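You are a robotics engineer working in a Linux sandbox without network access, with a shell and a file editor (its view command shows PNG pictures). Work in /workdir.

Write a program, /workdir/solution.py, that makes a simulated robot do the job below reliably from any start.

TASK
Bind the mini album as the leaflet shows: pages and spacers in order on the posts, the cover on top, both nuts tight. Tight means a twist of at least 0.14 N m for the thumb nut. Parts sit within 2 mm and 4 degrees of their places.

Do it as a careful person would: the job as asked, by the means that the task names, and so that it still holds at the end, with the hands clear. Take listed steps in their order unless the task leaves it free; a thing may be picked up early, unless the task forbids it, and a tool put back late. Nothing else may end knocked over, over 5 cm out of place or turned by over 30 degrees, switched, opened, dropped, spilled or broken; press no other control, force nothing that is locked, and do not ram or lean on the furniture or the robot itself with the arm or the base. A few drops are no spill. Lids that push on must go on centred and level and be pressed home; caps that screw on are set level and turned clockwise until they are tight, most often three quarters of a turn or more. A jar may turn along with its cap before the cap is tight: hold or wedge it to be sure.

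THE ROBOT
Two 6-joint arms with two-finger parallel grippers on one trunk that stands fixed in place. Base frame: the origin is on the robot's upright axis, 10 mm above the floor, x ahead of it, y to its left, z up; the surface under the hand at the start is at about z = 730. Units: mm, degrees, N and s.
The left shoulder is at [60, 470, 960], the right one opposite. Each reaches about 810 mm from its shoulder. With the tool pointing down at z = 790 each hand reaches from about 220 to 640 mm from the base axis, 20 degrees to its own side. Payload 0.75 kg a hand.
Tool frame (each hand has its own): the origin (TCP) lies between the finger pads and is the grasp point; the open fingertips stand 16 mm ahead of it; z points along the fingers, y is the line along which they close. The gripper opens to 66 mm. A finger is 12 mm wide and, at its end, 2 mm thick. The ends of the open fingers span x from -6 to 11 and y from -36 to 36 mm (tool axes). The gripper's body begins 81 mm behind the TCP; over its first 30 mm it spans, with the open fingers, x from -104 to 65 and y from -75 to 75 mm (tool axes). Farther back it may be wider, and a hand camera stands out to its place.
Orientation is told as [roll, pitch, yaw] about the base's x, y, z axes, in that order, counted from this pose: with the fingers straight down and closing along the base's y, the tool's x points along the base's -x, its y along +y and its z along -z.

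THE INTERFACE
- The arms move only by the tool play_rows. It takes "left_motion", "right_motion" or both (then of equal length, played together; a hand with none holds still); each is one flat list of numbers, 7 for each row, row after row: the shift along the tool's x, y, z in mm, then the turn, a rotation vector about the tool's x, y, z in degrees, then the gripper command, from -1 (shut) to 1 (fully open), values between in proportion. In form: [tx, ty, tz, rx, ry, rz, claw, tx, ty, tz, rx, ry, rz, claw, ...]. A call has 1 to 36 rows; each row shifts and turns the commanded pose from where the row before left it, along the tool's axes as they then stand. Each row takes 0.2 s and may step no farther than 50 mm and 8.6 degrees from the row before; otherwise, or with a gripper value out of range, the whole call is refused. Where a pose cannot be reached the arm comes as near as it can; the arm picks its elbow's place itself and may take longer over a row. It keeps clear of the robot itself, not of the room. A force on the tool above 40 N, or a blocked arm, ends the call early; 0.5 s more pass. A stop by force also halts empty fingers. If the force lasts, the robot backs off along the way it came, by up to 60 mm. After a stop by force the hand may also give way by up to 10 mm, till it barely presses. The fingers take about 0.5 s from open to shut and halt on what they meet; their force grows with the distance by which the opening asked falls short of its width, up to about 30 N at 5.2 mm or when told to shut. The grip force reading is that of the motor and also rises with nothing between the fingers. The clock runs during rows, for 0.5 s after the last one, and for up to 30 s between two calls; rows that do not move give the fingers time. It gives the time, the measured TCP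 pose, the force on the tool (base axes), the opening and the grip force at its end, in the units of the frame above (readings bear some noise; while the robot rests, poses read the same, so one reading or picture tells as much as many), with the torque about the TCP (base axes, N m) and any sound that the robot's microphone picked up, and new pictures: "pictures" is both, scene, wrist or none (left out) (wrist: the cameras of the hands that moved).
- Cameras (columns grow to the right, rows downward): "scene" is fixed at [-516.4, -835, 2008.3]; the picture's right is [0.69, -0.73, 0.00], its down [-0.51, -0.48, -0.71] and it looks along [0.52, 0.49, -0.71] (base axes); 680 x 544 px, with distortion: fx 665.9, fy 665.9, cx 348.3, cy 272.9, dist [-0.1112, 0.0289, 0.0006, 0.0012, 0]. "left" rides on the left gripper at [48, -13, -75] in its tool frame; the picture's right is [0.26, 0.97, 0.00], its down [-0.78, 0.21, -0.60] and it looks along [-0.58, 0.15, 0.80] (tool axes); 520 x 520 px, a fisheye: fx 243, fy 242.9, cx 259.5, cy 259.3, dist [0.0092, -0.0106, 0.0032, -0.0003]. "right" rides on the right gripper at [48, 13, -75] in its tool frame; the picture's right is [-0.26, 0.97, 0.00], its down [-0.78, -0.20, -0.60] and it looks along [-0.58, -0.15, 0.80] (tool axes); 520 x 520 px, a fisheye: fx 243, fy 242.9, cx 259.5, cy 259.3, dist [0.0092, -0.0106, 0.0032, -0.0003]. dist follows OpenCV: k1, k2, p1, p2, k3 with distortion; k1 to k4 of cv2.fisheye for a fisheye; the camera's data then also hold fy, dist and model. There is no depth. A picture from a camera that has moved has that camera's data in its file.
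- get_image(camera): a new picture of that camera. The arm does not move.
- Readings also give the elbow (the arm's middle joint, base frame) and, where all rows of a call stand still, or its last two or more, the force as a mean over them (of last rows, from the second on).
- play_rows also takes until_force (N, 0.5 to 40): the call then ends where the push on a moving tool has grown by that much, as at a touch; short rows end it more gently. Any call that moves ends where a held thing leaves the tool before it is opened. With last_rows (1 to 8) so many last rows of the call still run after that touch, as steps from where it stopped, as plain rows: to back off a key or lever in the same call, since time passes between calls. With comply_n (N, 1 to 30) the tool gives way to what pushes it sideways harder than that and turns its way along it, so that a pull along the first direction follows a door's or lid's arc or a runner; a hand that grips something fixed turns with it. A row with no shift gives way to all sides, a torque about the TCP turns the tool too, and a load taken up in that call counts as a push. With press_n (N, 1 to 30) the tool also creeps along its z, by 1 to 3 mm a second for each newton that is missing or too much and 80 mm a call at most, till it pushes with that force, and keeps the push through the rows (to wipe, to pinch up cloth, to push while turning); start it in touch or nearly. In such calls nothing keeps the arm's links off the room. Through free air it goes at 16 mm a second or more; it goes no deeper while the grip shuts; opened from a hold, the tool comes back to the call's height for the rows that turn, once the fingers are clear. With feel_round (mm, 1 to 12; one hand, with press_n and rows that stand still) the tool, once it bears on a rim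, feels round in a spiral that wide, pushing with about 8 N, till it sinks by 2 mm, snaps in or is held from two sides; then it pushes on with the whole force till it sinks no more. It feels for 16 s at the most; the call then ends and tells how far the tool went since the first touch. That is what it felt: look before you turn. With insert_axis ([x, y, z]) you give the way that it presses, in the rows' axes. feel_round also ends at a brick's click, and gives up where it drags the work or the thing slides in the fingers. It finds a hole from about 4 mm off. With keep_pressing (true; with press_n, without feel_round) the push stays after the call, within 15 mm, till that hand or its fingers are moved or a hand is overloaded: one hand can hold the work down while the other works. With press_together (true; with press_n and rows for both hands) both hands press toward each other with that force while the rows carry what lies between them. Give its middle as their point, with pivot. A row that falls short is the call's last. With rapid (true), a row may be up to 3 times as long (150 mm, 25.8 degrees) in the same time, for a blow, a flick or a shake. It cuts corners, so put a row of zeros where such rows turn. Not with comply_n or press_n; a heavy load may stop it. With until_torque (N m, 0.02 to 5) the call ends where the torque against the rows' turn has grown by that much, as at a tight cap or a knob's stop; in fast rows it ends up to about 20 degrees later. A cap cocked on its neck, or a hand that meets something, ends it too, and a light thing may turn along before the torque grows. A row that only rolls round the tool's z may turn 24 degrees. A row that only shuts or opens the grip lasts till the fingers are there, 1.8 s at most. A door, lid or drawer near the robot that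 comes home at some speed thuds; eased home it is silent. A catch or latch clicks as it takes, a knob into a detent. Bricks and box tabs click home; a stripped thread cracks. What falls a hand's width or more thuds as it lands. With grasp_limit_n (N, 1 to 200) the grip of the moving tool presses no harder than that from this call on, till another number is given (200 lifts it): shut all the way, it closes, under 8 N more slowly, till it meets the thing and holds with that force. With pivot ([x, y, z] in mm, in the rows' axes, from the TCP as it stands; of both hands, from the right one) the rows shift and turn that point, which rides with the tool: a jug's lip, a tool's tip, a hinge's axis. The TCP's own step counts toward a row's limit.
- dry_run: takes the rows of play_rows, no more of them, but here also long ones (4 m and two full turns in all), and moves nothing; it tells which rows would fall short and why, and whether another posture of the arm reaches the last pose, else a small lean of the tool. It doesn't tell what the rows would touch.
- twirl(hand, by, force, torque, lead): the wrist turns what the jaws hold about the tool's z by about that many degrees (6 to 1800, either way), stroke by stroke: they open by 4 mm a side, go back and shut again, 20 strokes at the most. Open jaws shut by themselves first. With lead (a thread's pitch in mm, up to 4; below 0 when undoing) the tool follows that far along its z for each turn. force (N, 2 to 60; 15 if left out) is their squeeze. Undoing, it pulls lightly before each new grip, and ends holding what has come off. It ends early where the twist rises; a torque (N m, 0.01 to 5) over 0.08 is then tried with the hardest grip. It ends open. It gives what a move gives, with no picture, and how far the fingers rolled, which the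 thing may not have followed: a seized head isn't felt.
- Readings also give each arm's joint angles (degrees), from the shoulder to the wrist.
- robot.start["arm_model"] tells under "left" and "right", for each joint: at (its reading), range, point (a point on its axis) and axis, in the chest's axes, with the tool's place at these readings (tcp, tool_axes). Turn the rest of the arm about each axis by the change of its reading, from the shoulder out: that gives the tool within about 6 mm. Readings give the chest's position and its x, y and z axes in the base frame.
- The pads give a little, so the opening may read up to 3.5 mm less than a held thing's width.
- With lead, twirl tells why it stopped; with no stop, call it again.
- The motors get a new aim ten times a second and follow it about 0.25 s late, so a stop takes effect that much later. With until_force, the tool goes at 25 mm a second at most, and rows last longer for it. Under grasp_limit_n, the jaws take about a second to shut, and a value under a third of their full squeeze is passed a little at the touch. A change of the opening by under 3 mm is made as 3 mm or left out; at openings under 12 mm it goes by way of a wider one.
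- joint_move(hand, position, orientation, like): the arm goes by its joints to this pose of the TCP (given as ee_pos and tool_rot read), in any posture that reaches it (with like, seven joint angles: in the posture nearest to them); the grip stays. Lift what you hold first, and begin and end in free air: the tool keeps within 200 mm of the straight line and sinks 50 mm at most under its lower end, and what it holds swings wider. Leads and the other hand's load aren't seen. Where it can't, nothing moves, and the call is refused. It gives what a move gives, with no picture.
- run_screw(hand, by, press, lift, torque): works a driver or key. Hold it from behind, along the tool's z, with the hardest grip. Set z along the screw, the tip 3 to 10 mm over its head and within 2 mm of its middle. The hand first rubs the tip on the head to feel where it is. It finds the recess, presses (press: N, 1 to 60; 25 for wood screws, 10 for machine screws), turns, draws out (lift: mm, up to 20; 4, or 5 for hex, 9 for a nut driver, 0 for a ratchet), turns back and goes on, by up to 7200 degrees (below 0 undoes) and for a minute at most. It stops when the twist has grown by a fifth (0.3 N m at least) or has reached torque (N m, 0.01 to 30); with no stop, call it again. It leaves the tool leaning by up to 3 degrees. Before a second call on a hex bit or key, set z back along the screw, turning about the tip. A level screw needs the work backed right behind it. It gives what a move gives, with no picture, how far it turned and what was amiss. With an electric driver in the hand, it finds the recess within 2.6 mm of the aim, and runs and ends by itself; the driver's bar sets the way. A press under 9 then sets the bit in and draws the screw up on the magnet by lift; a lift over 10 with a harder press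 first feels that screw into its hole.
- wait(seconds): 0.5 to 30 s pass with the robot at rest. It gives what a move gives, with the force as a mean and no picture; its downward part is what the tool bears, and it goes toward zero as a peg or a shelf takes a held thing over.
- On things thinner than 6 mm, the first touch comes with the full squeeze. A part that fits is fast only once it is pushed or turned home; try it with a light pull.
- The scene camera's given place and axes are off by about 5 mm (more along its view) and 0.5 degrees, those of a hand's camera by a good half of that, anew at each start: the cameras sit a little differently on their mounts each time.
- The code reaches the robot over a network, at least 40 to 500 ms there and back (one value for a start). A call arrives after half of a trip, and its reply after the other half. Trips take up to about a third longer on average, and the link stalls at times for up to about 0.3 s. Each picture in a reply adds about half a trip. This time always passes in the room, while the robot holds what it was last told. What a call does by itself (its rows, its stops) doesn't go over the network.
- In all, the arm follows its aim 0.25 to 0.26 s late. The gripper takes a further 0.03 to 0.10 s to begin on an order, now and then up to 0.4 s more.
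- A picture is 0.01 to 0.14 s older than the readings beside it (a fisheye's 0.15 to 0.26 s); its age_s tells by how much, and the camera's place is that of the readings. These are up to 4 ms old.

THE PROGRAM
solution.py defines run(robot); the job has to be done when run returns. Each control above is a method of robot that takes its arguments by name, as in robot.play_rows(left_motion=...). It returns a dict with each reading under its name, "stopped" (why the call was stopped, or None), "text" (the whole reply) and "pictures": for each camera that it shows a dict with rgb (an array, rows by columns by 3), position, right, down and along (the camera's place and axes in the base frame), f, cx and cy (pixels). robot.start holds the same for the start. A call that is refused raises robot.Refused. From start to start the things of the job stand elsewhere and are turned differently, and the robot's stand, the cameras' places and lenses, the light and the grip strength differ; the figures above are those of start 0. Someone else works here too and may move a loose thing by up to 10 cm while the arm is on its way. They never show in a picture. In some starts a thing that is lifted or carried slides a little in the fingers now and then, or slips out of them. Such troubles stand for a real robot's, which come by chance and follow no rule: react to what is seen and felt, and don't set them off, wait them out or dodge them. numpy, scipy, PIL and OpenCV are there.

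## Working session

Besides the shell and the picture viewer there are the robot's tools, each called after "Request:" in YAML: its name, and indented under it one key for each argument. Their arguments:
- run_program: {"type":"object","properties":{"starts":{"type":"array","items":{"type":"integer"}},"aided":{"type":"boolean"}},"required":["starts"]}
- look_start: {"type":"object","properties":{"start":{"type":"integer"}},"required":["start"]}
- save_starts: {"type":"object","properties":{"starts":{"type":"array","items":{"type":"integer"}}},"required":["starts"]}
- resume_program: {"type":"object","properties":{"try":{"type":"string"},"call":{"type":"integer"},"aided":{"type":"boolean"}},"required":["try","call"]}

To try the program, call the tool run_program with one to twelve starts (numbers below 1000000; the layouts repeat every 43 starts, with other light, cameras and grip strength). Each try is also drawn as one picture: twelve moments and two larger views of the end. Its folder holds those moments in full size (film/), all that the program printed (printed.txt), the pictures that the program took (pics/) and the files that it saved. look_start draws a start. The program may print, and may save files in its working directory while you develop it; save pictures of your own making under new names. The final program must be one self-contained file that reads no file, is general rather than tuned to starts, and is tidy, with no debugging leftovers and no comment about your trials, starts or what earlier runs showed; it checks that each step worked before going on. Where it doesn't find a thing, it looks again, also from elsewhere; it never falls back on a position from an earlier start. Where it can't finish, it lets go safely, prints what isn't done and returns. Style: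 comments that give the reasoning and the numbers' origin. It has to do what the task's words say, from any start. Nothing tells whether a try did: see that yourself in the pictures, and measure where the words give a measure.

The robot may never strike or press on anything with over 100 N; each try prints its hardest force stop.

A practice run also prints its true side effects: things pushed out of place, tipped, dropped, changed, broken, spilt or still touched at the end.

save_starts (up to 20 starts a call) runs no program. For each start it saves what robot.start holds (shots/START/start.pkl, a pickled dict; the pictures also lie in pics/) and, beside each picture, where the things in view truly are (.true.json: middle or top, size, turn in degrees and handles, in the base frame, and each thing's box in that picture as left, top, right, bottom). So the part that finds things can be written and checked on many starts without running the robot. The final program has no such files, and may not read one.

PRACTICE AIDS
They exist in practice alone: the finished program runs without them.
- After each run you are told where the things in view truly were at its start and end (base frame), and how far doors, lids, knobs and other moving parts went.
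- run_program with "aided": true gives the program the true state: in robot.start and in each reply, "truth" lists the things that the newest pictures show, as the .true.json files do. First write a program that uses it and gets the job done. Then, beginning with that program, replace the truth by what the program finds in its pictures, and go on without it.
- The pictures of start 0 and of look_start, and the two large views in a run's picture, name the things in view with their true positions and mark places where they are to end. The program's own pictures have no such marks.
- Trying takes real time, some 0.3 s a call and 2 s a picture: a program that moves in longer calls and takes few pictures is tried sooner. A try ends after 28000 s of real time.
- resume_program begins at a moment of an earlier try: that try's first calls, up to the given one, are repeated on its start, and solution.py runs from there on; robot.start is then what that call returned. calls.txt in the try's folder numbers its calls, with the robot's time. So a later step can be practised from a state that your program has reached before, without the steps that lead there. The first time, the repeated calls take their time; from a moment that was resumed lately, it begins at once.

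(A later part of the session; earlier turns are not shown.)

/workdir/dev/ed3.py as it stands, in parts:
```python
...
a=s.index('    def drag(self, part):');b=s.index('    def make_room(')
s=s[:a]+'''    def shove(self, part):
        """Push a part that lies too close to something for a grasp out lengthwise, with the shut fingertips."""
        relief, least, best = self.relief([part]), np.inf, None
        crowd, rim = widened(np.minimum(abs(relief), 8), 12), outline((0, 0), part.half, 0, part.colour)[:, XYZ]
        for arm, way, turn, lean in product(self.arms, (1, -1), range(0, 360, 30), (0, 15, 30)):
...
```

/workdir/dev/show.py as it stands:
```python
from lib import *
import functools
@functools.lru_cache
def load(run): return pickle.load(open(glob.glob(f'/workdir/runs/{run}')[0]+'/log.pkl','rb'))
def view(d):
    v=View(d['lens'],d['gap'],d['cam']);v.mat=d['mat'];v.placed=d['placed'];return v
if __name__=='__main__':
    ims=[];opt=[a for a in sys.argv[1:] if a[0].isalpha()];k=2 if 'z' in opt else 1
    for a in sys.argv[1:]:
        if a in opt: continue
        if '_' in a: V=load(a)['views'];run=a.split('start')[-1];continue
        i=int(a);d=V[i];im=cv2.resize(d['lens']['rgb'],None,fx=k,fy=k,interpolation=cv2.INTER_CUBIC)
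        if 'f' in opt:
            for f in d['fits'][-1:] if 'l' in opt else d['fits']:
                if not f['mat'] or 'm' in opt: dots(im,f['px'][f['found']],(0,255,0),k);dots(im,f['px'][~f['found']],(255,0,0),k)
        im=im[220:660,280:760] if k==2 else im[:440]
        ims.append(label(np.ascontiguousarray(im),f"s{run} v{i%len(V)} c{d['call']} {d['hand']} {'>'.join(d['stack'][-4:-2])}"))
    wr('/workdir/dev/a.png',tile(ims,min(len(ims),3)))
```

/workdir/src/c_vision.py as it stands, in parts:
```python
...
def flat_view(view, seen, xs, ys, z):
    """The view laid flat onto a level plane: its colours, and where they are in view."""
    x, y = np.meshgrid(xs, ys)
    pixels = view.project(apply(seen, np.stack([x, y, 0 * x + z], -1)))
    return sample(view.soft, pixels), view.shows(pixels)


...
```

Request:
run_program:
  starts: [30,31,32,33,34,35,36,37,38,39]

```text
start 30: the program ran to its end; ended at 700 s after 343 calls; force stops 0; side effects: none; picture: runs/058_start30/film.png
truly, at the start (base frame, mm): album back cover middle [294.0, -139.0, 762.0], turned 81.0 degrees; album page middle [532.0, -292.0, 758.0], turned -92.0 degrees; spacer strip middle [384.0, 125.0, 756.0], turned -92.0 degrees; album page middle [460.0, 122.0, 758.0], turned -92.0 degrees; spacer strip middle [366.0, -284.0, 756.0], turned -92.0 degrees; album page middle [550.0, 118.0, 756.0], turned -92.0 degrees; album front cover middle [446.0, -288.0, 756.0], turned -92.0 degrees; thumb nut middle [631.0, -136.0, 744.0], turned 173.0 degrees; thumb nut middle [330.0, 95.0, 753.0], turned -7.0 degrees; album project board middle [435.0, -82.0, 746.0], turned -92.0 degrees; battery light bar middle [488.0, -670.0, 755.0], turned -92.0 degrees;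 scalloped mount middle [583.0, -674.0, 797.0], turned -92.0 degrees; grass layer middle [634.0, -676.0, 797.0], turned -92.0 degrees; sky layer middle [679.0, -678.0, 797.0], turned -92.0 degrees
truly, at the end (base frame, mm): album back cover middle [316.0, -1.0, 762.0], turned -97.0 degrees; album page middle [312.0, -1.0, 753.0], turned -97.0 degrees; album page middle [312.0, -1.0, 759.0], turned -97.0 degrees; album page middle [313.0, 0.0, 763.0], turned -97.0 degrees; album front cover middle [317.0, -1.0, 766.0], turned -97.0 degrees; thumb nut middle [328.0, -57.0, 774.0], turned -179.0 degrees; thumb nut middle [341.0, 52.0, 774.0], turned -28.0 degrees; battery light bar middle [488.0, -670.0, 755.0], turned -92.0 degrees; tree layer middle [535.0, -672.0, 797.0], turned -92.0 degrees; album project board middle [435.0, -82.0, 746.0], turned -93.0 degrees; scalloped mount middle [583.0, -674.0, 797.0], turned -92.0 degrees; grass layer middle [634.0, -676.0, 797.0], turned -92.0 degrees
Trying again: the thumb nut is not where it was.
Trying again: a nut is not where it was.
The album is bound and both nuts are tight.

start 31: the program ran to its end; ended at 693 s after 344 calls; force stops 0; side effects: none; picture: runs/058_start31/film.png
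truly, at the start (base frame, mm): album back cover middle [553.0, -44.0, 767.0], turned -100.0 degrees; album page middle [561.0, -254.0, 755.0], turned -100.0 degrees; spacer strip middle [472.0, 180.0, 753.0], turned -100.0 degrees; album page middle [547.0, 166.0, 755.0], turned -100.0 degrees; spacer strip middle [398.0, -224.0, 753.0], turned -100.0 degrees; album page middle [636.0, 150.0, 753.0], turned -100.0 degrees; album front cover middle [476.0, -238.0, 753.0], turned -100.0 degrees; thumb nut middle [322.0, -200.0, 750.0], turned -124.0 degrees; thumb nut middle [377.0, 103.0, 750.0], turned -138.0 degrees; album project board middle [494.0, -33.0, 743.0], turned -100.0 degrees
truly, at the end (base frame, mm): album back cover middle [378.0, -7.0, 759.0], turned -105.0 degrees; album page middle [375.0, -7.0, 750.0], turned -105.0 degrees; spacer strip middle [395.0, -12.0, 757.0], turned -105.0 degrees; album page middle [375.0, -6.0, 756.0], turned -105.0 degrees; spacer strip middle [396.0, -13.0, 751.0], turned -105.0 degrees; album page middle [375.0, -7.0, 760.0], turned -105.0 degrees; album front cover middle [378.0, -8.0, 763.0], turned -105.0 degrees; thumb nut middle [381.0, -65.0, 771.0], turned 115.0 degrees; thumb nut middle [410.0, 41.0, 771.0], turned -159.0 degrees; tree layer middle [467.0, -625.0, 794.0], turned -100.0 degrees; battery light bar middle [422.0, -617.0, 752.0], turned -100.0 degrees; scalloped mount middle [515.0, -634.0, 794.0], turned -100.0 degrees; grass layer middle [565.0, -643.0, 794.0], turned -100.0 degrees; sky layer middle [609.0, -651.0, 794.0], turned -100.0 degrees
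Trying again: the back cover is out of reach.
The album is bound and both nuts are tight.

start 32: the program ran to its end; ended at 656 s after 304 calls; force stops 0; side effects: none; picture: runs/058_start32/film.png
truly, at the start (base frame, mm): album back cover middle [445.0, -54.0, 763.0], turned -98.0 degrees; album page middle [462.0, -263.0, 750.0], turned -98.0 degrees; spacer strip middle [355.0, 166.0, 749.0], turned -98.0 degrees; album page middle [431.0, 155.0, 750.0], turned -98.0 degrees; spacer strip middle [297.0, -239.0, 749.0], turned -98.0 degrees; album page middle [520.0, 143.0, 749.0], turned -98.0 degrees; album front cover middle [376.0, -251.0, 749.0], turned -98.0 degrees; thumb nut middle [585.0, -130.0, 737.0], turned -138.0 degrees; thumb nut middle [571.0, 95.0, 746.0], turned 24.0 degrees; album project board middle [386.0, -45.0, 739.0], turned -98.0 degrees
truly, at the end (base frame, mm): album back cover middle [279.0, -7.0, 755.0], turned -102.0 degrees; album page middle [275.0, -7.0, 745.0], turned -102.0 degrees; album page middle [275.0, -6.0, 751.0], turned -102.0 degrees; album page middle [275.0, -7.0, 756.0], turned -102.0 degrees; album front cover middle [279.0, -7.0, 759.0], turned -102.0 degrees; thumb nut middle [590.0, -196.0, 737.0], turned -147.0 degrees; thumb nut middle [308.0, 43.0, 767.0], turned -57.0 degrees; tree layer middle [459.0, -635.0, 789.0], turned -96.0 degrees; battery light bar middle [413.0, -630.0, 747.0], turned -96.0 degrees; scalloped mount middle [507.0, -640.0, 789.0], turned -96.0 degrees; grass layer middle [558.0, -646.0, 789.0], turned -96.0 degrees; sky layer middle [602.0, -651.0, 789.0], turned -96.0 degrees; album project board middle [386.0, -45.0, 739.0], turned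 -98.0 degrees
Trying again: the right arm was stopped (stopped in row 4 (right hand): the held thing left the tool).
Trying again: the thumb nut is not where it was.
Trying again: a nut is not where it was.
Trying again: the thumb nut is out of reach.
Trying again: the thumb nut is out of reach.
Trying again: the thumb nut is out of reach.
Trying again: the thumb nut is out of reach.
Trying again: the thumb nut is out of reach.
Not done: 1 of the 2 nuts not tight; the thumb nut is out of reach.

start 33: the program ran to its end; ended at 659 s after 297 calls; force stops 0; side effects: none; picture: runs/058_start33/film.png
truly, at the start (base frame, mm): album back cover middle [518.0, 81.0, 766.0], turned -79.0 degrees; album page middle [604.0, -111.0, 754.0], turned -79.0 degrees; spacer strip middle [360.0, 258.0, 752.0], turned -79.0 degrees; album page middle [435.0, 274.0, 754.0], turned -79.0 degrees; spacer strip middle [441.0, -143.0, 752.0], turned -79.0 degrees; album page middle [523.0, 291.0, 752.0], turned -79.0 degrees; album front cover middle [519.0, -128.0, 752.0], turned -79.0 degrees; thumb nut middle [648.0, 138.0, 741.0], turned -18.0 degrees; thumb nut middle [331.0, 147.0, 750.0], turned -46.0 degrees; album project board middle [459.0, 69.0, 742.0], turned -79.0 degrees
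truly, at the end (base frame, mm): album back cover middle [348.0, -1.0, 758.0], turned -81.0 degrees; album page middle [344.0, -1.0, 749.0], turned -81.0 degrees; spacer strip middle [366.0, 2.0, 756.0], turned -81.0 degrees; album page middle [344.0, -1.0, 755.0], turned -81.0 degrees; spacer strip middle [366.0, 3.0, 750.0], turned -81.0 degrees; album page middle [344.0, -2.0, 760.0], turned -81.0 degrees; album front cover middle [348.0, -1.0, 762.0], turned -81.0 degrees; thumb nut middle [374.0, -52.0, 771.0], turned 25.0 degrees; thumb nut middle [357.0, 57.0, 771.0], turned -77.0 degrees; battery light bar middle [652.0, -489.0, 751.0], turned -79.0 degrees; tree layer middle [697.0, -479.0, 793.0], turned -79.0 degrees; album project board middle [459.0, 69.0, 742.0], turned -79.0 degrees; scalloped mount middle [744.0, -470.0, 793.0], turned -79.0 degrees
The album is bound and both nuts are tight.

start 34: the program ran to its end; ended at 748 s after 365 calls; force stops 0; side effects: none; picture: runs/058_start34/film.png
truly, at the start (base frame, mm): album back cover middle [552.0, 71.0, 768.0], turned -88.0 degrees; album page middle [606.0, -132.0, 756.0], turned -88.0 degrees; spacer strip middle [424.0, 271.0, 754.0], turned -88.0 degrees; album page middle [500.0, 274.0, 756.0], turned -88.0 degrees; spacer strip middle [440.0, -139.0, 754.0], turned -88.0 degrees; album page middle [590.0, 278.0, 754.0], turned -88.0 degrees; album front cover middle [520.0, -136.0, 754.0], turned -88.0 degrees; thumb nut middle [680.0, 228.0, 742.0], turned 88.0 degrees; thumb nut middle [377.0, -55.0, 751.0], turned -111.0 degrees; album project board middle [492.0, 68.0, 744.0], turned -88.0 degrees
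truly, at the end (base frame, mm): album back cover middle [364.0, -5.0, 760.0], turned -90.0 degrees; album page middle [361.0, -5.0, 751.0], turned -90.0 degrees; spacer strip middle [382.0, -5.0, 758.0], turned -90.0 degrees; album page middle [360.0, -5.0, 757.0], turned -90.0 degrees; spacer strip middle [382.0, -5.0, 752.0], turned -90.0 degrees; album page middle [361.0, -5.0, 761.0], turned -90.0 degrees; album front cover middle [364.0, -5.0, 764.0], turned -90.0 degrees; thumb nut middle [382.0, 50.0, 772.0], turned -112.0 degrees; battery light bar middle [571.0, -509.0, 753.0], turned -90.0 degrees; tree layer middle [617.0, -509.0, 795.0], turned -90.0 degrees; scalloped mount middle [665.0, -509.0, 795.0], turned -90.0 degrees; grass layer middle [716.0, -509.0, 795.0], turned -90.0 degrees; album project board middle [492.0, 69.0, 744.0], turned -88.0 degrees
The album is bound and both nuts are tight.

start 35: the program ran to its end; ended at 867 s after 389 calls; force stops 0; side effects: none; picture: runs/058_start35/film.png
truly, at the start (base frame, mm): album back cover middle [347.0, -92.0, 773.0], turned -82.0 degrees; album page middle [601.0, -210.0, 769.0], turned -81.0 degrees; spacer strip middle [372.0, 169.0, 767.0], turned -81.0 degrees; album page middle [448.0, 181.0, 769.0], turned -81.0 degrees; spacer strip middle [437.0, -236.0, 767.0], turned -81.0 degrees; album page middle [537.0, 195.0, 767.0], turned -81.0 degrees; album front cover middle [516.0, -224.0, 767.0], turned -81.0 degrees; thumb nut middle [643.0, 179.0, 755.0], turned -80.0 degrees; thumb nut middle [329.0, 123.0, 764.0], turned -114.0 degrees; album project board middle [464.0, -24.0, 757.0], turned -81.0 degrees
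truly, at the end (base frame, mm): album back cover middle [335.0, -8.0, 773.0], turned -84.0 degrees; album page middle [331.0, -9.0, 764.0], turned -84.0 degrees; spacer strip middle [353.0, -6.0, 771.0], turned -84.0 degrees; album page middle [331.0, -8.0, 770.0], turned -84.0 degrees; spacer strip middle [354.0, -6.0, 765.0], turned -84.0 degrees; album page middle [332.0, -8.0, 774.0], turned -84.0 degrees; album front cover middle [335.0, -8.0, 777.0], turned -84.0 degrees; thumb nut middle [347.0, 49.0, 785.0], turned 160.0 degrees; battery light bar middle [627.0, -580.0, 766.0], turned -82.0 degrees; tree layer middle [673.0, -574.0, 808.0], turned -82.0 degrees; album project board middle [464.0, -24.0, 757.0], turned -81.0 degrees; scalloped mount middle [721.0, -567.0, 808.0], turned -82.0 degrees
The album is bound and both nuts are tight.

start 36: the program ran to its end; ended at 575 s after 296 calls; force stops 0; side effects: none; picture: runs/058_start36/film.png
truly, at the start (base frame, mm): album back cover middle [491.0, -29.0, 763.0], turned -104.0 degrees; album page middle [489.0, -239.0, 751.0], turned -104.0 degrees; spacer strip middle [422.0, 198.0, 749.0], turned -104.0 degrees; album page middle [497.0, 181.0, 751.0], turned -104.0 degrees; spacer strip middle [327.0, -200.0, 749.0], turned -104.0 degrees; album page middle [584.0, 160.0, 749.0], turned -104.0 degrees; album front cover middle [405.0, -219.0, 749.0], turned -104.0 degrees; thumb nut middle [303.0, 30.0, 747.0], turned -47.0 degrees; thumb nut middle [536.0, -123.0, 747.0], turned 96.0 degrees; album project board middle [433.0, -15.0, 739.0], turned -104.0 degrees
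truly, at the end (base frame, mm): album back cover middle [301.0, -3.0, 755.0], turned -107.0 degrees; album page middle [298.0, -1.0, 746.0], turned -107.0 degrees; spacer strip middle [318.0, -8.0, 753.0], turned -107.0 degrees; album page middle [297.0, -2.0, 752.0], turned -107.0 degrees; spacer strip middle [318.0, -8.0, 747.0], turned -107.0 degrees; album page middle [297.0, -1.0, 757.0], turned -107.0 degrees; album front cover middle [300.0, -3.0, 760.0], turned -107.0 degrees; thumb nut middle [335.0, 44.0, 768.0], turned -79.0 degrees; thumb nut middle [302.0, -61.0, 768.0], turned 23.0 degrees; tree layer middle [418.0, -602.0, 790.0], turned -102.0 degrees; battery light bar middle [373.0, -592.0, 748.0], turned -102.0 degrees; scalloped mount middle [465.0, -613.0, 790.0], turned -102.0 degrees; grass layer middle [515.0, -624.0, 790.0], turned -102.0 degrees; sky layer middle [559.0, -634.0, 790.0], turned -102.0 degrees
The album is bound and both nuts are tight.

start 37: the program ran to its end; ended at 522 s after 218 calls; force stops 0; side effects: none; picture: runs/058_start37/film.png
truly, at the start (base frame, mm): album back cover middle [454.0, -91.0, 764.0], turned -103.0 degrees; album page middle [453.0, -302.0, 752.0], turned -103.0 degrees; spacer strip middle [385.0, 136.0, 751.0], turned -103.0 degrees; album page middle [459.0, 118.0, 752.0], turned -103.0 degrees; spacer strip middle [291.0, -263.0, 751.0], turned -103.0 degrees; album page middle [547.0, 98.0, 751.0], turned -103.0 degrees; album front cover middle [368.0, -282.0, 751.0], turned -103.0 degrees; thumb nut middle [637.0, 2.0, 739.0], turned -20.0 degrees; thumb nut middle [580.0, -113.0, 739.0], turned 45.0 degrees; album project board middle [396.0, -78.0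, 741.0], turned -103.0 degrees
truly, at the end (base frame, mm): album back cover middle [287.0, 7.0, 756.0], turned -103.0 degrees; album page middle [283.0, 7.0, 747.0], turned -103.0 degrees; album page middle [283.0, 8.0, 753.0], turned -103.0 degrees; album page middle [283.0, 8.0, 758.0], turned -103.0 degrees; album front cover middle [286.0, 7.0, 761.0], turned -102.0 degrees; thumb nut middle [637.0, 2.0, 739.0], turned -20.0 degrees; thumb nut middle [580.0, -113.0, 739.0], turned 45.0 degrees; tree layer middle [380.0, -678.0, 791.0], turned -105.0 degrees; battery light bar middle [335.0, -666.0, 749.0], turned -105.0 degrees; scalloped mount middle [426.0, -690.0, 791.0], turned -105.0 degrees; grass layer middle [475.0, -704.0, 791.0], turned -105.0 degrees; album project board middle [396.0, -77.0, 741.0], turned -103.0 degrees; sky layer middle [519.0, -715.0, 791.0], turned -105.0 degrees
Trying again: the right arm was stopped (stopped in row 12 (right hand): the held thing left the tool).
Trying again: the front cover is not where it was.
Trying again: the thumb nut is out of reach.
Trying again: the thumb nut is out of reach.
Trying again: the thumb nut is out of reach.
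Trying again: the thumb nut is out of reach.
Trying again: the thumb nut is out of reach.
Trying again: the thumb nut is out of reach.
Trying again: the thumb nut is out of reach.
Not done: 2 of the 2 nuts not tight; the thumb nut is out of reach.

start 38: the program ran to its end; ended at 785 s after 351 calls; force stops 0; side effects: none; picture: runs/058_start38/film.png
truly, at the start (base frame, mm): album back cover middle [536.0, 146.0, 775.0], turned -79.0 degrees; album page middle [620.0, -47.0, 763.0], turned -79.0 degrees; spacer strip middle [380.0, 325.0, 761.0], turned -79.0 degrees; album page middle [455.0, 339.0, 763.0], turned -79.0 degrees; spacer strip middle [456.0, -78.0, 761.0], turned -79.0 degrees; album page middle [544.0, 356.0, 761.0], turned -79.0 degrees; album front cover middle [535.0, -63.0, 761.0], turned -79.0 degrees; thumb nut middle [347.0, 114.0, 758.0], turned -10.0 degrees; thumb nut middle [367.0, 205.0, 758.0], turned -158.0 degrees; album project board middle [477.0, 134.0, 751.0], turned -79.0 degrees
truly, at the end (base frame, mm): album back cover middle [379.0, -6.0, 767.0], turned -83.0 degrees; album page middle [376.0, -7.0, 758.0], turned -83.0 degrees; spacer strip middle [397.0, -4.0, 765.0], turned -83.0 degrees; album page middle [375.0, -7.0, 764.0], turned -83.0 degrees; spacer strip middle [397.0, -4.0, 759.0], turned -83.0 degrees; album page middle [376.0, -7.0, 768.0], turned -83.0 degrees; album front cover middle [379.0, -7.0, 771.0], turned -83.0 degrees; thumb nut middle [404.0, -59.0, 779.0], turned 6.0 degrees; thumb nut middle [391.0, 50.0, 779.0], turned 170.0 degrees; battery light bar middle [633.0, -419.0, 760.0], turned -79.0 degrees; album project board middle [477.0, 135.0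, 751.0], turned -79.0 degrees; tree layer middle [679.0, -410.0, 802.0], turned -79.0 degrees; scalloped mount middle [726.0, -401.0, 802.0], turned -79.0 degrees
Trying again: the fingers did not close on the blue page (0.0 mm).
Trying again: the blue page is not where it was.
The album is bound and both nuts are tight.

start 39: the program ran to its end; ended at 869 s after 364 calls; force stops 0; side effects: none; picture: runs/058_start39/film.png
truly, at the start (base frame, mm): album back cover middle [488.0, 150.0, 770.0], turned -75.0 degrees; album page middle [585.0, -36.0, 758.0], turned -75.0 degrees; spacer strip middle [319.0, 318.0, 756.0], turned -75.0 degrees; album page middle [393.0, 337.0, 758.0], turned -75.0 degrees; spacer strip middle [424.0, -79.0, 756.0], turned -75.0 degrees; album page middle [480.0, 360.0, 756.0], turned -75.0 degrees; album front cover middle [501.0, -58.0, 756.0], turned -75.0 degrees; thumb nut middle [603.0, 244.0, 745.0], turned 135.0 degrees; thumb nut middle [309.0, 91.0, 754.0], turned 37.0 degrees; album project board middle [430.0, 135.0, 746.0], turned -75.0 degrees
truly, at the end (base frame, mm): album back cover middle [329.0, -1.0, 762.0], turned -77.0 degrees; album page middle [325.0, -2.0, 753.0], turned -77.0 degrees; spacer strip middle [347.0, 3.0, 760.0], turned -77.0 degrees; album page middle [325.0, -2.0, 759.0], turned -78.0 degrees; spacer strip middle [346.0, 3.0, 754.0], turned -77.0 degrees; album page middle [326.0, -2.0, 763.0], turned -77.0 degrees; album front cover middle [329.0, -1.0, 766.0], turned -77.0 degrees; thumb nut middle [335.0, 56.0, 774.0], turned -121.0 degrees; thumb nut middle [359.0, -51.0, 774.0], turned -57.0 degrees; album project board middle [430.0, 135.0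, 746.0], turned -75.0 degrees; battery light bar middle [668.0, -410.0, 755.0], turned -75.0 degrees; tree layer middle [713.0, -398.0, 797.0], turned -75.0 degrees; scalloped mount middle [760.0, -386.0, 797.0], turned -75.0 degrees
Trying again: the thumb nut is not where it was.
Trying again: a nut is not where it was.
The album is bound and both nuts are tight.
```

```bash
cd /workdir && ls runs/058_start32 runs/058_start32/film | head -30 | tr '\n' ' '; python - <<'E'
import cv2,glob,numpy as np,json
ims=[]
for s in (32,37):
    f=sorted(glob.glob(f'runs/058_start{s}/film/*.png'));print(len(f),f[-3:])
    im=cv2.imread([x for x in f if 'end' not in x][-1]);ims.append(im[100:500,180:680])
    p=sorted(glob.glob(f'runs/058_start{s}/pics/*.png'));ims.append(cv2.resize(cv2.imread(p[-1]),(400,400)))
cv2.imwrite('dev/a.png',np.vstack([np.hstack(ims[:2]),np.hstack(ims[2:])]))
for s in sorted(glob.glob('shots/*'),key=lambda x:int(x.split('/')[-1])):
    T={}
    for f in glob.glob(s+'/pics/*.true.json'):
        for t in json.load(open(f))['things']: T[(t['name'],tuple(t['centre']))]=t
    b=[t for t in T.values() if t['name']=='album project board'][0]
    for t in T.values():
        if t['name']=='album leaflet':
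            d=np.array(t['centre'])-b['centre'];a=np.radians(b['yaw'])
            print(s[6:],round(d[0]*np.cos(a)+d[1]*np.sin(a)),round(-d[0]*np.sin(a)+d[1]*np.cos(a)),round(d[2]),round(t['yaw']-b['yaw']),end=' | ')
            last=t
print(last)
E
```

```text
runs/058_start32: calls.txt film film.png pics printed.txt solution.py  runs/058_start32/film: 00_0s.png 01_22s.png 02_58s.png 03_82s.png 04_119s.png 05_149s.png 06_209s.png 07_262s.png 08_362s.png 09_450s.png 10_590s.png 11_656s.png 12 ['runs/058_start32/film/09_450s.png', 'runs/058_start32/film/10_590s.png', 'runs/058_start32/film/11_656s.png']
12 ['runs/058_start37/film/09_352s.png', 'runs/058_start37/film/10_436s.png', 'runs/058_start37/film/11_522s.png']Traceback (most recent call last):
  File "<stdin>", line 7, in <module>
    return _nx.concatenate(arrs, 1, dtype=dtype, casting=casting)
           ~~~~~~~~~~~~~~~^^^^^^^^^^^^^^^^^^^^^^^^^^^^^^^^^^^^^^^
ValueError: all the input array dimensions except for the concatenation axis must match exactly, but along dimension 0, the array at index 0 has size 300 and the array at index 1 has size 400
```

View /workdir/dev/a.png

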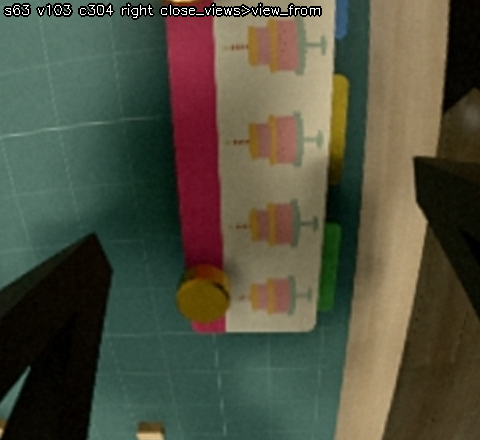

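```bash
cd /workdir && python - <<'E'
import cv2,glob,numpy as np,json
ims=[]
for s in (32,37):
    f=sorted(glob.glob(f'runs/058_start{s}/film/*.png'))
    ims.append(cv2.imread(f[-1]))
    p=sorted(glob.glob(f'runs/058_start{s}/pics/*.png'));ims.append(cv2.resize(cv2.imread(p[-1]),(400,400)))
cv2.imwrite('dev/a.png',np.vstack([np.hstack(ims[:2]),np.hstack(ims[2:])]))
for s in sorted(glob.glob('shots/*'),key=lambda x:int(x.split('/')[-1])):
    T={}
    for f in glob.glob(s+'/pics/*.true.json'):
        for t in json.load(open(f))['things']: T[(t['name'],tuple(t['centre']))]=t
    b=[t for t in T.values() if t['name']=='album project board'][0]
    for t in T.values():
        if t['name']=='album leaflet':
            d=np.array(t['centre'])-b['centre'];a=np.radians(b['yaw'])
            print(s[6:],round(d[0]*np.cos(a)+d[1]*np.sin(a)),round(-d[0]*np.sin(a)+d[1]*np.cos(a)),round(d[2]),round(t['yaw']-b['yaw']),end=' | ')
            last=t
print(last)
E
```

```text
0 73 363 124 -1 | 6 44 355 125 -6 | 7 -98 328 124 3 | 9 -23 336 124 2 | 11 123 317 124 1 | 12 13 326 125 1 | 23 -51 343 124 14 | 26 -18 336 124 12 | 29 71 316 124 7 | {'name': 'album leaflet', 'centre': [705.0, -132.0, 871.0], 'size': [420.0, 193.0, 265.0], 'yaw': -97.0, 'tilt': 0, 'foot_top_z': [738.0, 1004.0], 'box': [57, 272, 226, 441]}
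```

View /workdir/dev/a.png

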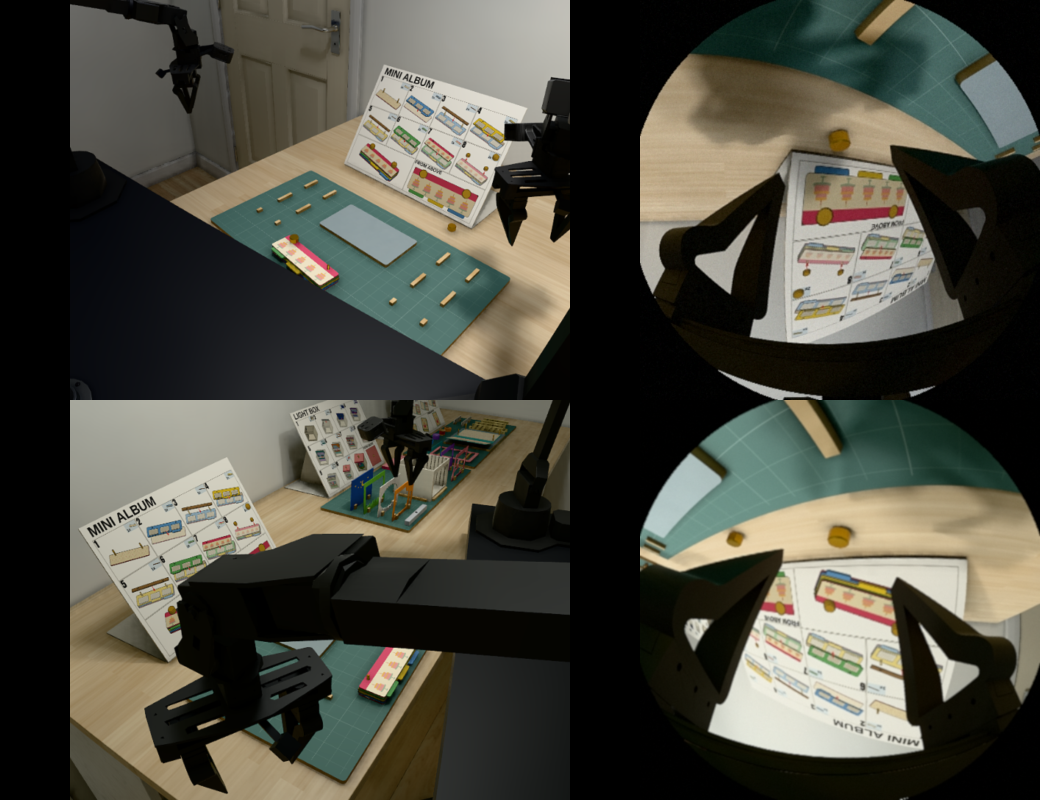

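```bash
cd /workdir && sed -n 1,75p src/c_vision.py; sed -n 76,195p src/f_bench.py; sed -n 14,50p src/h_bind.py
```

```text
# ---------------------------------------------------------------- pictures and edge fitting

# One finger's outline as the hand camera sees it, in the tip frame (see Arm) with its pad at y = 0,
# and two boxes' worth of points that cover the finger and its knuckle.
FINGER_OUTLINE = np.array([[-16.3, 20.8, 42.7], [-7.8, 0.5, -1.3], [1.8, 0, 0.2], [23.3, 5.8, 59.7]])
FINGER_BODY = (np.vstack([FINGER_OUTLINE, [[-16.3, 2, 42.7], [23.3, 45, 59.7]]]),
               np.array([[x, y, z] for x, z in ((-20, 42), (-29, 45), (-33, 60), (-25, 85), (30, 62))
                         for y in (4, 28)]))


class View:
    """A hand camera's picture.  `hand` and `mat` take the tip and mat frames to the camera's."""

    def __init__(self, picture, gap, hand):
        self.lens = picture
        self.rgb = picture["rgb"].astype(np.float32)
        self.soft = cv2.GaussianBlur(self.rgb, (0, 0), 0.7)
        self.gap, self.hand, self.mat = gap, hand, None
        self.clear = np.zeros(self.rgb.shape[:2], np.uint8)       # where the room can be seen
        cv2.circle(self.clear, (int(picture["cx"]), int(picture["cy"])), 256, 1, -1)
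        self.clear[430:] = 0
        for sign in (1, -1):
            for body in FINGER_BODY:
                self.hide(apply(hand, (body + [0, gap / 2, 0]) * [1, sign, 1]))

    def hide(self, body):
        """Mark what lies behind a convex body (its corners in the camera's frame) as not in view."""
        share = np.linspace(0, 1, 7)[:, None, None, None]
        points = self.project(body[:, None] * share + body[None] * (1 - share))
        cv2.fillConvexPoly(self.clear, cv2.convexHull(points.reshape(-1, 2).astype(np.int32)), 0)

    def masked(self, seen, bodies):
        """A copy of the view in which these bodies, given in the frame `seen`, are hidden as well."""
        view = copy(self)
        view.clear = self.clear.copy()
        for body in bodies:
            view.hide(apply(seen, body))
        return view

    def project(self, points):
        lens, k = self.lens, self.lens["dist"]
        r = np.hypot(points[..., 0], points[..., 1]) + 1e-9
        t = np.arctan2(r, points[..., 2])
        t2 = np.minimum(t * t, 2.5)
        d = t * (1 + t2 * (k[0] + t2 * (k[1] + t2 * (k[2] + t2 * k[3])))) / r
        return np.stack([lens["cx"] + lens["f"] * d * points[..., 0],
                         lens["cy"] + lens["fy"] * d * points[..., 1]], -1)

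    def shows(self, pixels):
        ij = np.clip(np.rint(pixels).astype(int), 0, len(self.clear) - 1)
        return self.clear[ij[..., 1], ij[..., 0]] > 0


def sample(image, pixels, mode=cv2.INTER_LINEAR):
    return cv2.remap(image, pixels.astype(np.float32), None, mode, borderMode=cv2.BORDER_REPLICATE)


def log_colour(rgb):
    """Logarithms of a colour with some grey mixed in, which calms its darkest channel."""
    rgb = np.asarray(rgb, np.float32)
    return np.log(rgb + rgb @ np.full((3, 1), 0.1, np.float32) + 4)


def likeness(rgb, colour):
    """0..1: how well pixels match a colour.

    Exposure scales a colour, shade deepens it, gloss makes it paler, and the cameras' casts are
    about 0.05 in these units.  A channel at the top of its range may truly be higher.
    """
    own, third = log_colour(colour), np.full((3, 1), 1 / 3, np.float32)
    d, full = log_colour(rgb) - own, rgb > 243
    d = np.where(full, np.maximum(d, np.where(full, d.max(-1)[..., None], d).min(-1)[..., None]), d)
    light, hue = d @ third, own - own @ third
class Bench:
    """The two arms, and all that is known of the things on the mat."""

    def __init__(self, robot):
        self.arms = [Arm(robot, hand) for hand in ("left", "right")]
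        self.arms[0].other, self.arms[1].other = self.arms[::-1]
        self.parts, self.nuts = kit_parts(), []
        self.back, self.sites = self.parts[0], []
        self.setbacks = 0                         # troubles in a row with nothing gained
        self.seats = {self.back: np.eye(4)}       # what is bound so far, and its pose on the back cover

    def calibrate(self, arm):
        """Find how the camera sits on the hand and where the mat lies; return that view."""
        arm.other.park()
        mount = None
        for x, y, z in ((380, 150, 960), (330, 220, 1000), (430, 120, 930), (400, 260, 1020)):
            arm.move(pose(x, y * arm.side, z) @ rot_z(-90 * arm.side), picture=True)
            view = arm.picture()
            if mount is None:
                mount = fit_fingers(view, arm.camera)
                if mount is None:
                    continue
                arm.camera = view.hand = arm.camera @ from_six(mount)
            fit = find_mat(view, arm.camera @ inv(arm.tip))
            if fit.least > 0.55 and fit.count > 120:
                mat = arm.tip @ inv(arm.camera) @ fit.seen
                arm.mat, view.mat = levelled(mat, mat[2, 3]), fit.seen
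                arm.learn(inv(fit.seen) @ arm.camera)
                note('mat', arm.hand, fit.share, fit.least, fit.count, to_six(mat))
                return view
        raise Trouble("the mat was not found")

    def look(self, arm):
        """A view from where the hand is.  What it holds is measured anew, then masked."""
        held = arm.held
        if held:
            if arm.gap < arm.held_gap - 5:
                raise Trouble(f"the {held.name} slipped out of the fingers")
            held.pose = arm.tip @ arm.in_hand
        view = arm.look(corners(self.parts + self.nuts))
        if held:
            arm.in_hand = held_nut(view, arm.in_hand) if held in self.nuts else held_part(view, held, arm.in_hand)
            held.pose = arm.tip @ arm.in_hand
            view = view.masked(view.mat @ held.pose, [body * 1.03 for body in held.bodies])
        return view

    def outlooks(self, near):
        """Views of the mat from one place after another, those beside the point `near` first."""
        places = [(arm, pose(-x * arm.side, y, z)) for x, y, z in OUTLOOKS for arm in self.arms]
        for arm, place in sorted(places, key=lambda p: norm(p[1][:2, 3] + [30 * p[0].side, 0] - near[:2])):
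            tips = [place @ rot_z(arm.bearing(place[:3, 3]) - 15 * arm.side) @ rot_y(-lean) for lean in (10, 30)]
            yield from self.view_from(arm, tips)

    def view_from(self, arm, tips):
        """A list with the view from the first of these poses that the hand can take, or an empty one."""
        relief = self.relief()
        for tip in tips:
            room = min(arm.room(tip), arm.room(raised(tip, lift_for(tip))))
            if room > 0 and headroom(relief, tip, 66) > 15 and shuns_deck(arm, tip, 66):
                arm.other.park()
                arm.grip(66, 0)
                arm.travel(tip, picture=True)
                view = self.look(arm)
                return [view] if view.placed else []
        return []

    def close_views(self, point, distance, turns):
        """Views of a point from several sides, by the nearer arm."""
        arm = min(self.arms, key=lambda a: a.stretch(point))
        for turn in turns:
            yield from self.view_from(arm, [pose(*point) @ rot_z(arm.bearing(point) + share * turn * arm.side)
                                            @ rot_y(-lean) @ pose(0, 0, distance + more + lean / 2)
                                            for more in (0, 20, 40, 70) for share in (1, 0.5)
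                                            for lean in (0, 15, 30, 42, -15)])

    # ---- loose things

    def locate(self, view, thing):
        """Whether a thing is seen about where it was; its pose is then refined."""
        if thing in self.nuts:
            found, score = shift_nut(view, view.mat, thing.pose)
            if score > 0.5:
                thing.pose = found
            return score > 0.2
        guess, bar, seen = view.mat @ thing.pose, 0.6, False
        for spread in ((4, 4, 0, 0, 0, 3), (5, 5, 3, 4, 2, 4), (4, 4, 8, 12, 4, 3)):
            fit = fit_part(view, thing, guess, spread)
            note('  locate', thing.name, fit.share, fit.least, fit.count, to_six(inv(guess) @ fit.seen))
            if fit.share > bar and fit.least > 0.5 and fit.count > 25:
                self.set_part(thing, inv(view.mat) @ fit.seen)
                guess, bar, seen = fit.seen, fit.share + 0.05, True
                if fit.share > 0.82:
                    break
        return seen

    def set_part(self, part, found):
        """Take a pose found for a part.  What it lies flat on tells its height better than a picture."""
        rest = resting(self.relief([part]), part, found)
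        part.pose = rest if tilt_of(rest) < 0.1 and abs(apply(found - rest, part.holes)).max() < 1.5 else found

    def find(self, view, part):
        """Whether a loose part is seen anywhere in a view."""
        if self.locate(view, part):
            return True
        others = [other for other in self.parts if other is not part]
        fit = find_part(view, part, others, partial(ways_to_lie, self.relief([part]), part))
        note('  find', part.name, fit.share, fit.least, fit.count, to_six(inv(view.mat) @ fit.seen))
        if fit.share > 0.7 and fit.least > 0.55 and fit.count > 35:
            self.set_part(part, inv(view.mat) @ fit.seen)
            return True
        return False

    def search(self, part, views=()):
        """Look for a part in the views at hand, from over its last place, then from elsewhere; return the view."""
        point = part.pose[:3, 3]
        for view in chain(views, self.close_views(point, 100, [-20]), self.outlooks(point)):
            if self.find(view, part):
                return view
        raise Trouble(f"the {part.name} was not found")

class Binder(Handler):
    """The steps of the job."""

    def survey(self):
        views = [self.calibrate(arm) for arm in self.arms]
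        for part in self.parts[::-1]:
            self.search(part, views if part.pose[0, 3] < 0 else views[::-1])
        self.search_nuts(views)

    def lay_back_cover(self):
        """Bring the back cover to where both hands can work upright over it, moving nuts out of the way."""
        back, margin = self.back, (20, 24)

        def cost(places):
            stretch = np.max([arm.stretch(places) for arm in self.arms], 0)
            return np.maximum(stretch, 0.8 * EASY_STRETCH + 0.2 * stretch) + np.maximum(-118 - places[..., 1], 0)

        def best(without):
            places = self.free_places(back.half, margin, without)
            return places[cost(places).argmin()] if len(places) else np.array([0, 1e3, 0])

        for _ in range(6):
            site, ideal = best([back]), best([back] + self.nuts)
            note('site', site, cost(site), ideal, cost(ideal), cost(back.pose[:3, 3]), to_six(back.pose))
            for good in self.sites + [site]:
                if norm(back.pose[:3, 3] - good) < 12 and tilt_of(back.pose) < 1.5 and abs(yaw_of(back.pose)) < 8:
                    back.pose, self.sites = levelled(back.pose, good[2]), [good]
                    return
            if cost(site) > max(cost(ideal) + 5, EASY_STRETCH + 10):
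                self.make_room(back, ideal)
                continue
            plan = self.plan(back, edge_grasps(back), lambda *_: [(0, pose(*site))])
            if plan:
                self.carry(back, plan)
            else:
                self.relay(back)
        raise Trouble("the back cover does not lie well")
```

```bash
cd /workdir && sed -n 1,24p src/b_kit.py; sed -n '/^class Part/,/^class Nut/p' src/b_kit.py; grep -n "^def " src/a_geom.py src/b_kit.py src/c_vision.py | cut -d: -f3 | tr '\n' ' '
```

```text
# ---------------------------------------------------------------- the kit
# Sizes and colours are those of the kit's parts as measured in pictures of them.
# Mat frame: origin in the middle of the mat's top, x to the robot's right, y away from it.
# A part's frame: origin in the middle of its underside, x along it, y toward its holes.

COLOUR = dict(mat=(95, 129, 118), pad=(176, 192, 191), table=(222, 189, 149),
              blue=(120, 166, 210), yellow=(235, 201, 88), green=(135, 215, 132),
              brown=(167, 130, 86), cream=(228, 214, 188), red=(215, 84, 110),
              white=(235, 232, 215))
MAT_HALF, MAT_THICK, GRID_STEP = np.array([300.0, 165.0]), 9.0, 25.4
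PAD_MIDDLE, PAD_HALF, PAD_TOP = np.array([0.0, 60.0]), np.array([100.0, 55.0]), 8.0
LENGTH, THICK = 160.0, 3.0
HOLE_X, HOLE_Y, HOLE_R = 55.0, 18.0, 3.0
POST_R, POST_TOP = 2.15, 30.7
PHOTO_X = (-50.67, 0.0, 50.67)
NUT_R, NUT_WIDTH, NUT_TOP = 10.0, 19.5, 14.0
NUT_PROFILE = ((0.0, 5.8), (3.7, 9.75), (12.5, 9.75), (14.0, 8.8))      # height and radius of its rims

# A shape is an array of edge points.  Its columns: place, direction (the named colour lies to the
# left of it), that colour, the height of the wall under the edge, and the kind of edge.
XYZ, ALONG, RGB, WALL, KIND = slice(0, 3), slice(3, 6), slice(6, 9), 9, 10
VIVID, PALE, LINE, SHINY = range(4)
class Part:
    """A cover, page or spacer: how it looks, where the kit keeps it, and where it was last seen."""

    def __init__(self, name, colour, slot, width=50.0, tab=None, photo=0.0):
        self.name, self.colour, self.width, self.tab = name, colour, width, tab
        self.half = np.array([LENGTH, width]) / 2
        self.hole_y = HOLE_Y if width > 20 else 0.0
        self.holes = np.array([[x, self.hole_y, 0] for x in (-HOLE_X, HOLE_X)])
        self.plugs = [hole + box((-4.5, -4.5, THICK), (4.5, 4.5, THICK)) for hole in self.holes]     # what posts hide
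        self.slot = self.pose = pose(*slot, PAD_TOP)
        self.mark = colour, 0.0, self.half              # the patch that gives it away: colour, y, half size
        self.bodies = [box((*-self.half, 0), (*self.half, THICK + photo))]
        rim = outline((0, 0), self.half, THICK, colour, THICK, 3.0)
        if name == "back cover":
            pieces = [rim]
            self.bodies += [box((x - POST_R, HOLE_Y - POST_R, 0), (x + POST_R, HOLE_Y + POST_R, POST_TOP))
                            for x in (-HOLE_X, HOLE_X)]
        elif name == "front cover":                     # its spine band begins at y = 11
            rim[rim[:, 1] > 11, RGB], rim[rim[:, 1] > 11, KIND] = COLOUR["red"], VIVID
            self.mark = "red", HOLE_Y, (LENGTH / 2, 7)
            pieces = [rim, edge((-78, 11), (78, 11), THICK, "red"), hole_rims(HOLE_Y, "red")]
        elif tab is None:
            pieces = [rim, hole_rims(0.0, colour)]
        else:                                           # a 40 x 7 tab and three 40 x 27 photos
            pieces = [rim[(rim[:, 1] > -24.9) | (abs(rim[:, 0] - tab) > 22)],
                      edge((tab - 16, -32), (tab + 16, -32), THICK, colour, THICK),
                      hole_rims(HOLE_Y, colour)]
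            pieces += [outline((x, -7.5), (20, 13.5), THICK + photo, "white", photo, 2.0)
                       for x in PHOTO_X]
            self.bodies.append(box((tab - 20, -32, 0), (tab + 20, -25, THICK)))
        self.shape = np.vstack(pieces)


class Nut:
def pose(x=0.0, y=0.0, z=0.0, turn=(0.0, 0.0, 0.0)) def rot_x(a) def rot_y(a) def rot_z(a) def from_six(v) def to_six(m) def apply(m, points) def yaw_of(m) def tilt_of(m) def wrap(a) def unit(v) def raised(m, height) def levelled(m, z) def frame(origin, z, y) def box(low, high) def apart(a, b) def edge(a, b, z, colour, wall=0.0, step=4.0, kind=None) def outline(middle, half, z, colour, wall=0.0, corner=4.0, step=4.0) def hole_rims(y, colour) def moved(m, shape) def nut_height(tilt) def corners(things) def post_outlines(eye, foot) def kit_parts() def grid_lines() def sample(image, pixels, mode=cv2.INTER_LINEAR) def log_colour(rgb) def likeness(rgb, colour) def nudged(seen, step, pivot) def peaks(strength, steps) def best_shift(score, slope, spread) def rough_fit(view, seen, shape, spread, pivot=np.zeros(3), reach=40) def find_edges(trace, reach) def fit_fingers(view, hand) def flat_view(view, seen, xs, ys, z) def turned(image, angle) def best_places(maps, layouts, yaws, count, spacing) def find_mat(view, base) def right_square(view, seen, pivot) def fit_part(view, part, guess, spread) def fit_posts(view, guess, foot) def behind(view, points, z) def find_part(view, part, others, lay) def held_part(view, part, guess) 
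```

```bash
cd /workdir && sed -n '/^def flat_view/,/^def find_mat/p' src/c_vision.py; sed -n '/^def held_part/,$p' src/c_vision.py; sed -n '/^def kit_parts/,/^def grid_lines/p' src/b_kit.py; cd dev; cat > lf.py <<'E'
from show import *
rows=[]
xs,ys=np.arange(-380,380,2.),np.arange(150,330,2.)
for run in ('057_start62','057_start65','057_start66','057_start72','054_start55','053_start50','057_start100'):
    V=load(run)['views'];row=[]
    idx=[0,1]+[i for i,d in enumerate(V) if 'outlooks' in d['stack']][:1]
    if len(idx)<3: idx+= [i for i,d in enumerate(V) if 'examine' in d['stack']][-1:]
    for i in idx:
        v=view(V[i]);im,ok=flat_view(v,v.mat,xs,ys,-9)[:2]
        row.append((im*np.where(ok,1,.4)[...,None])[::-1])
    rows.append(np.hstack(row));load.cache_clear()
cv2.imwrite('a.png',np.vstack(rows)[...,::-1])
E
python lf.py
```

```text
def flat_view(view, seen, xs, ys, z):
    """The view laid flat onto a level plane: its colours, and where they are in view."""
    x, y = np.meshgrid(xs, ys)
    pixels = view.project(apply(seen, np.stack([x, y, 0 * x + z], -1)))
    return sample(view.soft, pixels), view.shows(pixels)


def turned(image, angle):
    middle = (np.array(image.shape[1::-1]) - 1) / 2
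    return cv2.warpAffine(image, cv2.getRotationMatrix2D(tuple(middle), -angle, 1), image.shape[1::-1])


def best_places(maps, layouts, yaws, count, spacing):
    """Where turned layouts match their maps best: (score, column, row, yaw), `spacing` cells apart."""
    scores = np.array([sum(cv2.filter2D(image.astype(np.float32), -1, turned(layout.astype(np.float32), yaw),
                                        borderType=cv2.BORDER_CONSTANT)
                           for image, layout in zip(maps, layouts)) for yaw in yaws])
    top, places = scores.max(0), []
    for _ in range(count):
        _, score, _, (i, j) = cv2.minMaxLoc(top)
        places.append((score, i, j, yaws[scores[:, j, i].argmax()]))
        cv2.circle(top, (i, j), spacing, -1e9, -1)
    return places


def find_mat(view, base):
def held_part(view, part, guess):
    """A held part's pose in the tip frame.  It may have slid along the pads or swung between them."""
    if inv(view.hand @ guess)[2, 3] < 50:                        # a hand that leans far back sees it edge-on
        return guess
    for spread in ((1.5, 1, 1.5, 2, 3, 1), (8, 1, 4, 3, 12, 1)):
        fit = fit_part(view, part, view.hand @ guess, spread)
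        note('  held', fit.share, fit.least, to_six(inv(view.hand @ guess) @ fit.seen))
        if fit.share > 0.55 and fit.least > 0.4:
            return inv(view.hand) @ fit.seen
        view = view.masked(view.hand @ guess, part.plugs)
    raise Trouble(f"the {part.name} is not seen in the fingers")
def kit_parts():
    """The back cover, then the layers in the order that the leaflet shows."""
    return [Part("back cover", "cream", (0, 60)),
            Part("blue page", "blue", (205, 110), tab=PHOTO_X[2], photo=3.0),
            Part("first spacer", "brown", (205, -60), width=14.0),
            Part("yellow page", "yellow", (-205, 20), tab=PHOTO_X[1], photo=3.0),
            Part("second spacer", "brown", (-205, -60), width=14.0),
            Part("green page", "green", (-205, 110), tab=PHOTO_X[0]),
            Part("front cover", "cream", (205, 20))]


def grid_lines():[ WARN:0@0.921] global loadsave.cpp:1063 imwrite_ Unsupported depth image for selected encoder is fallbacked to CV_8U.
```

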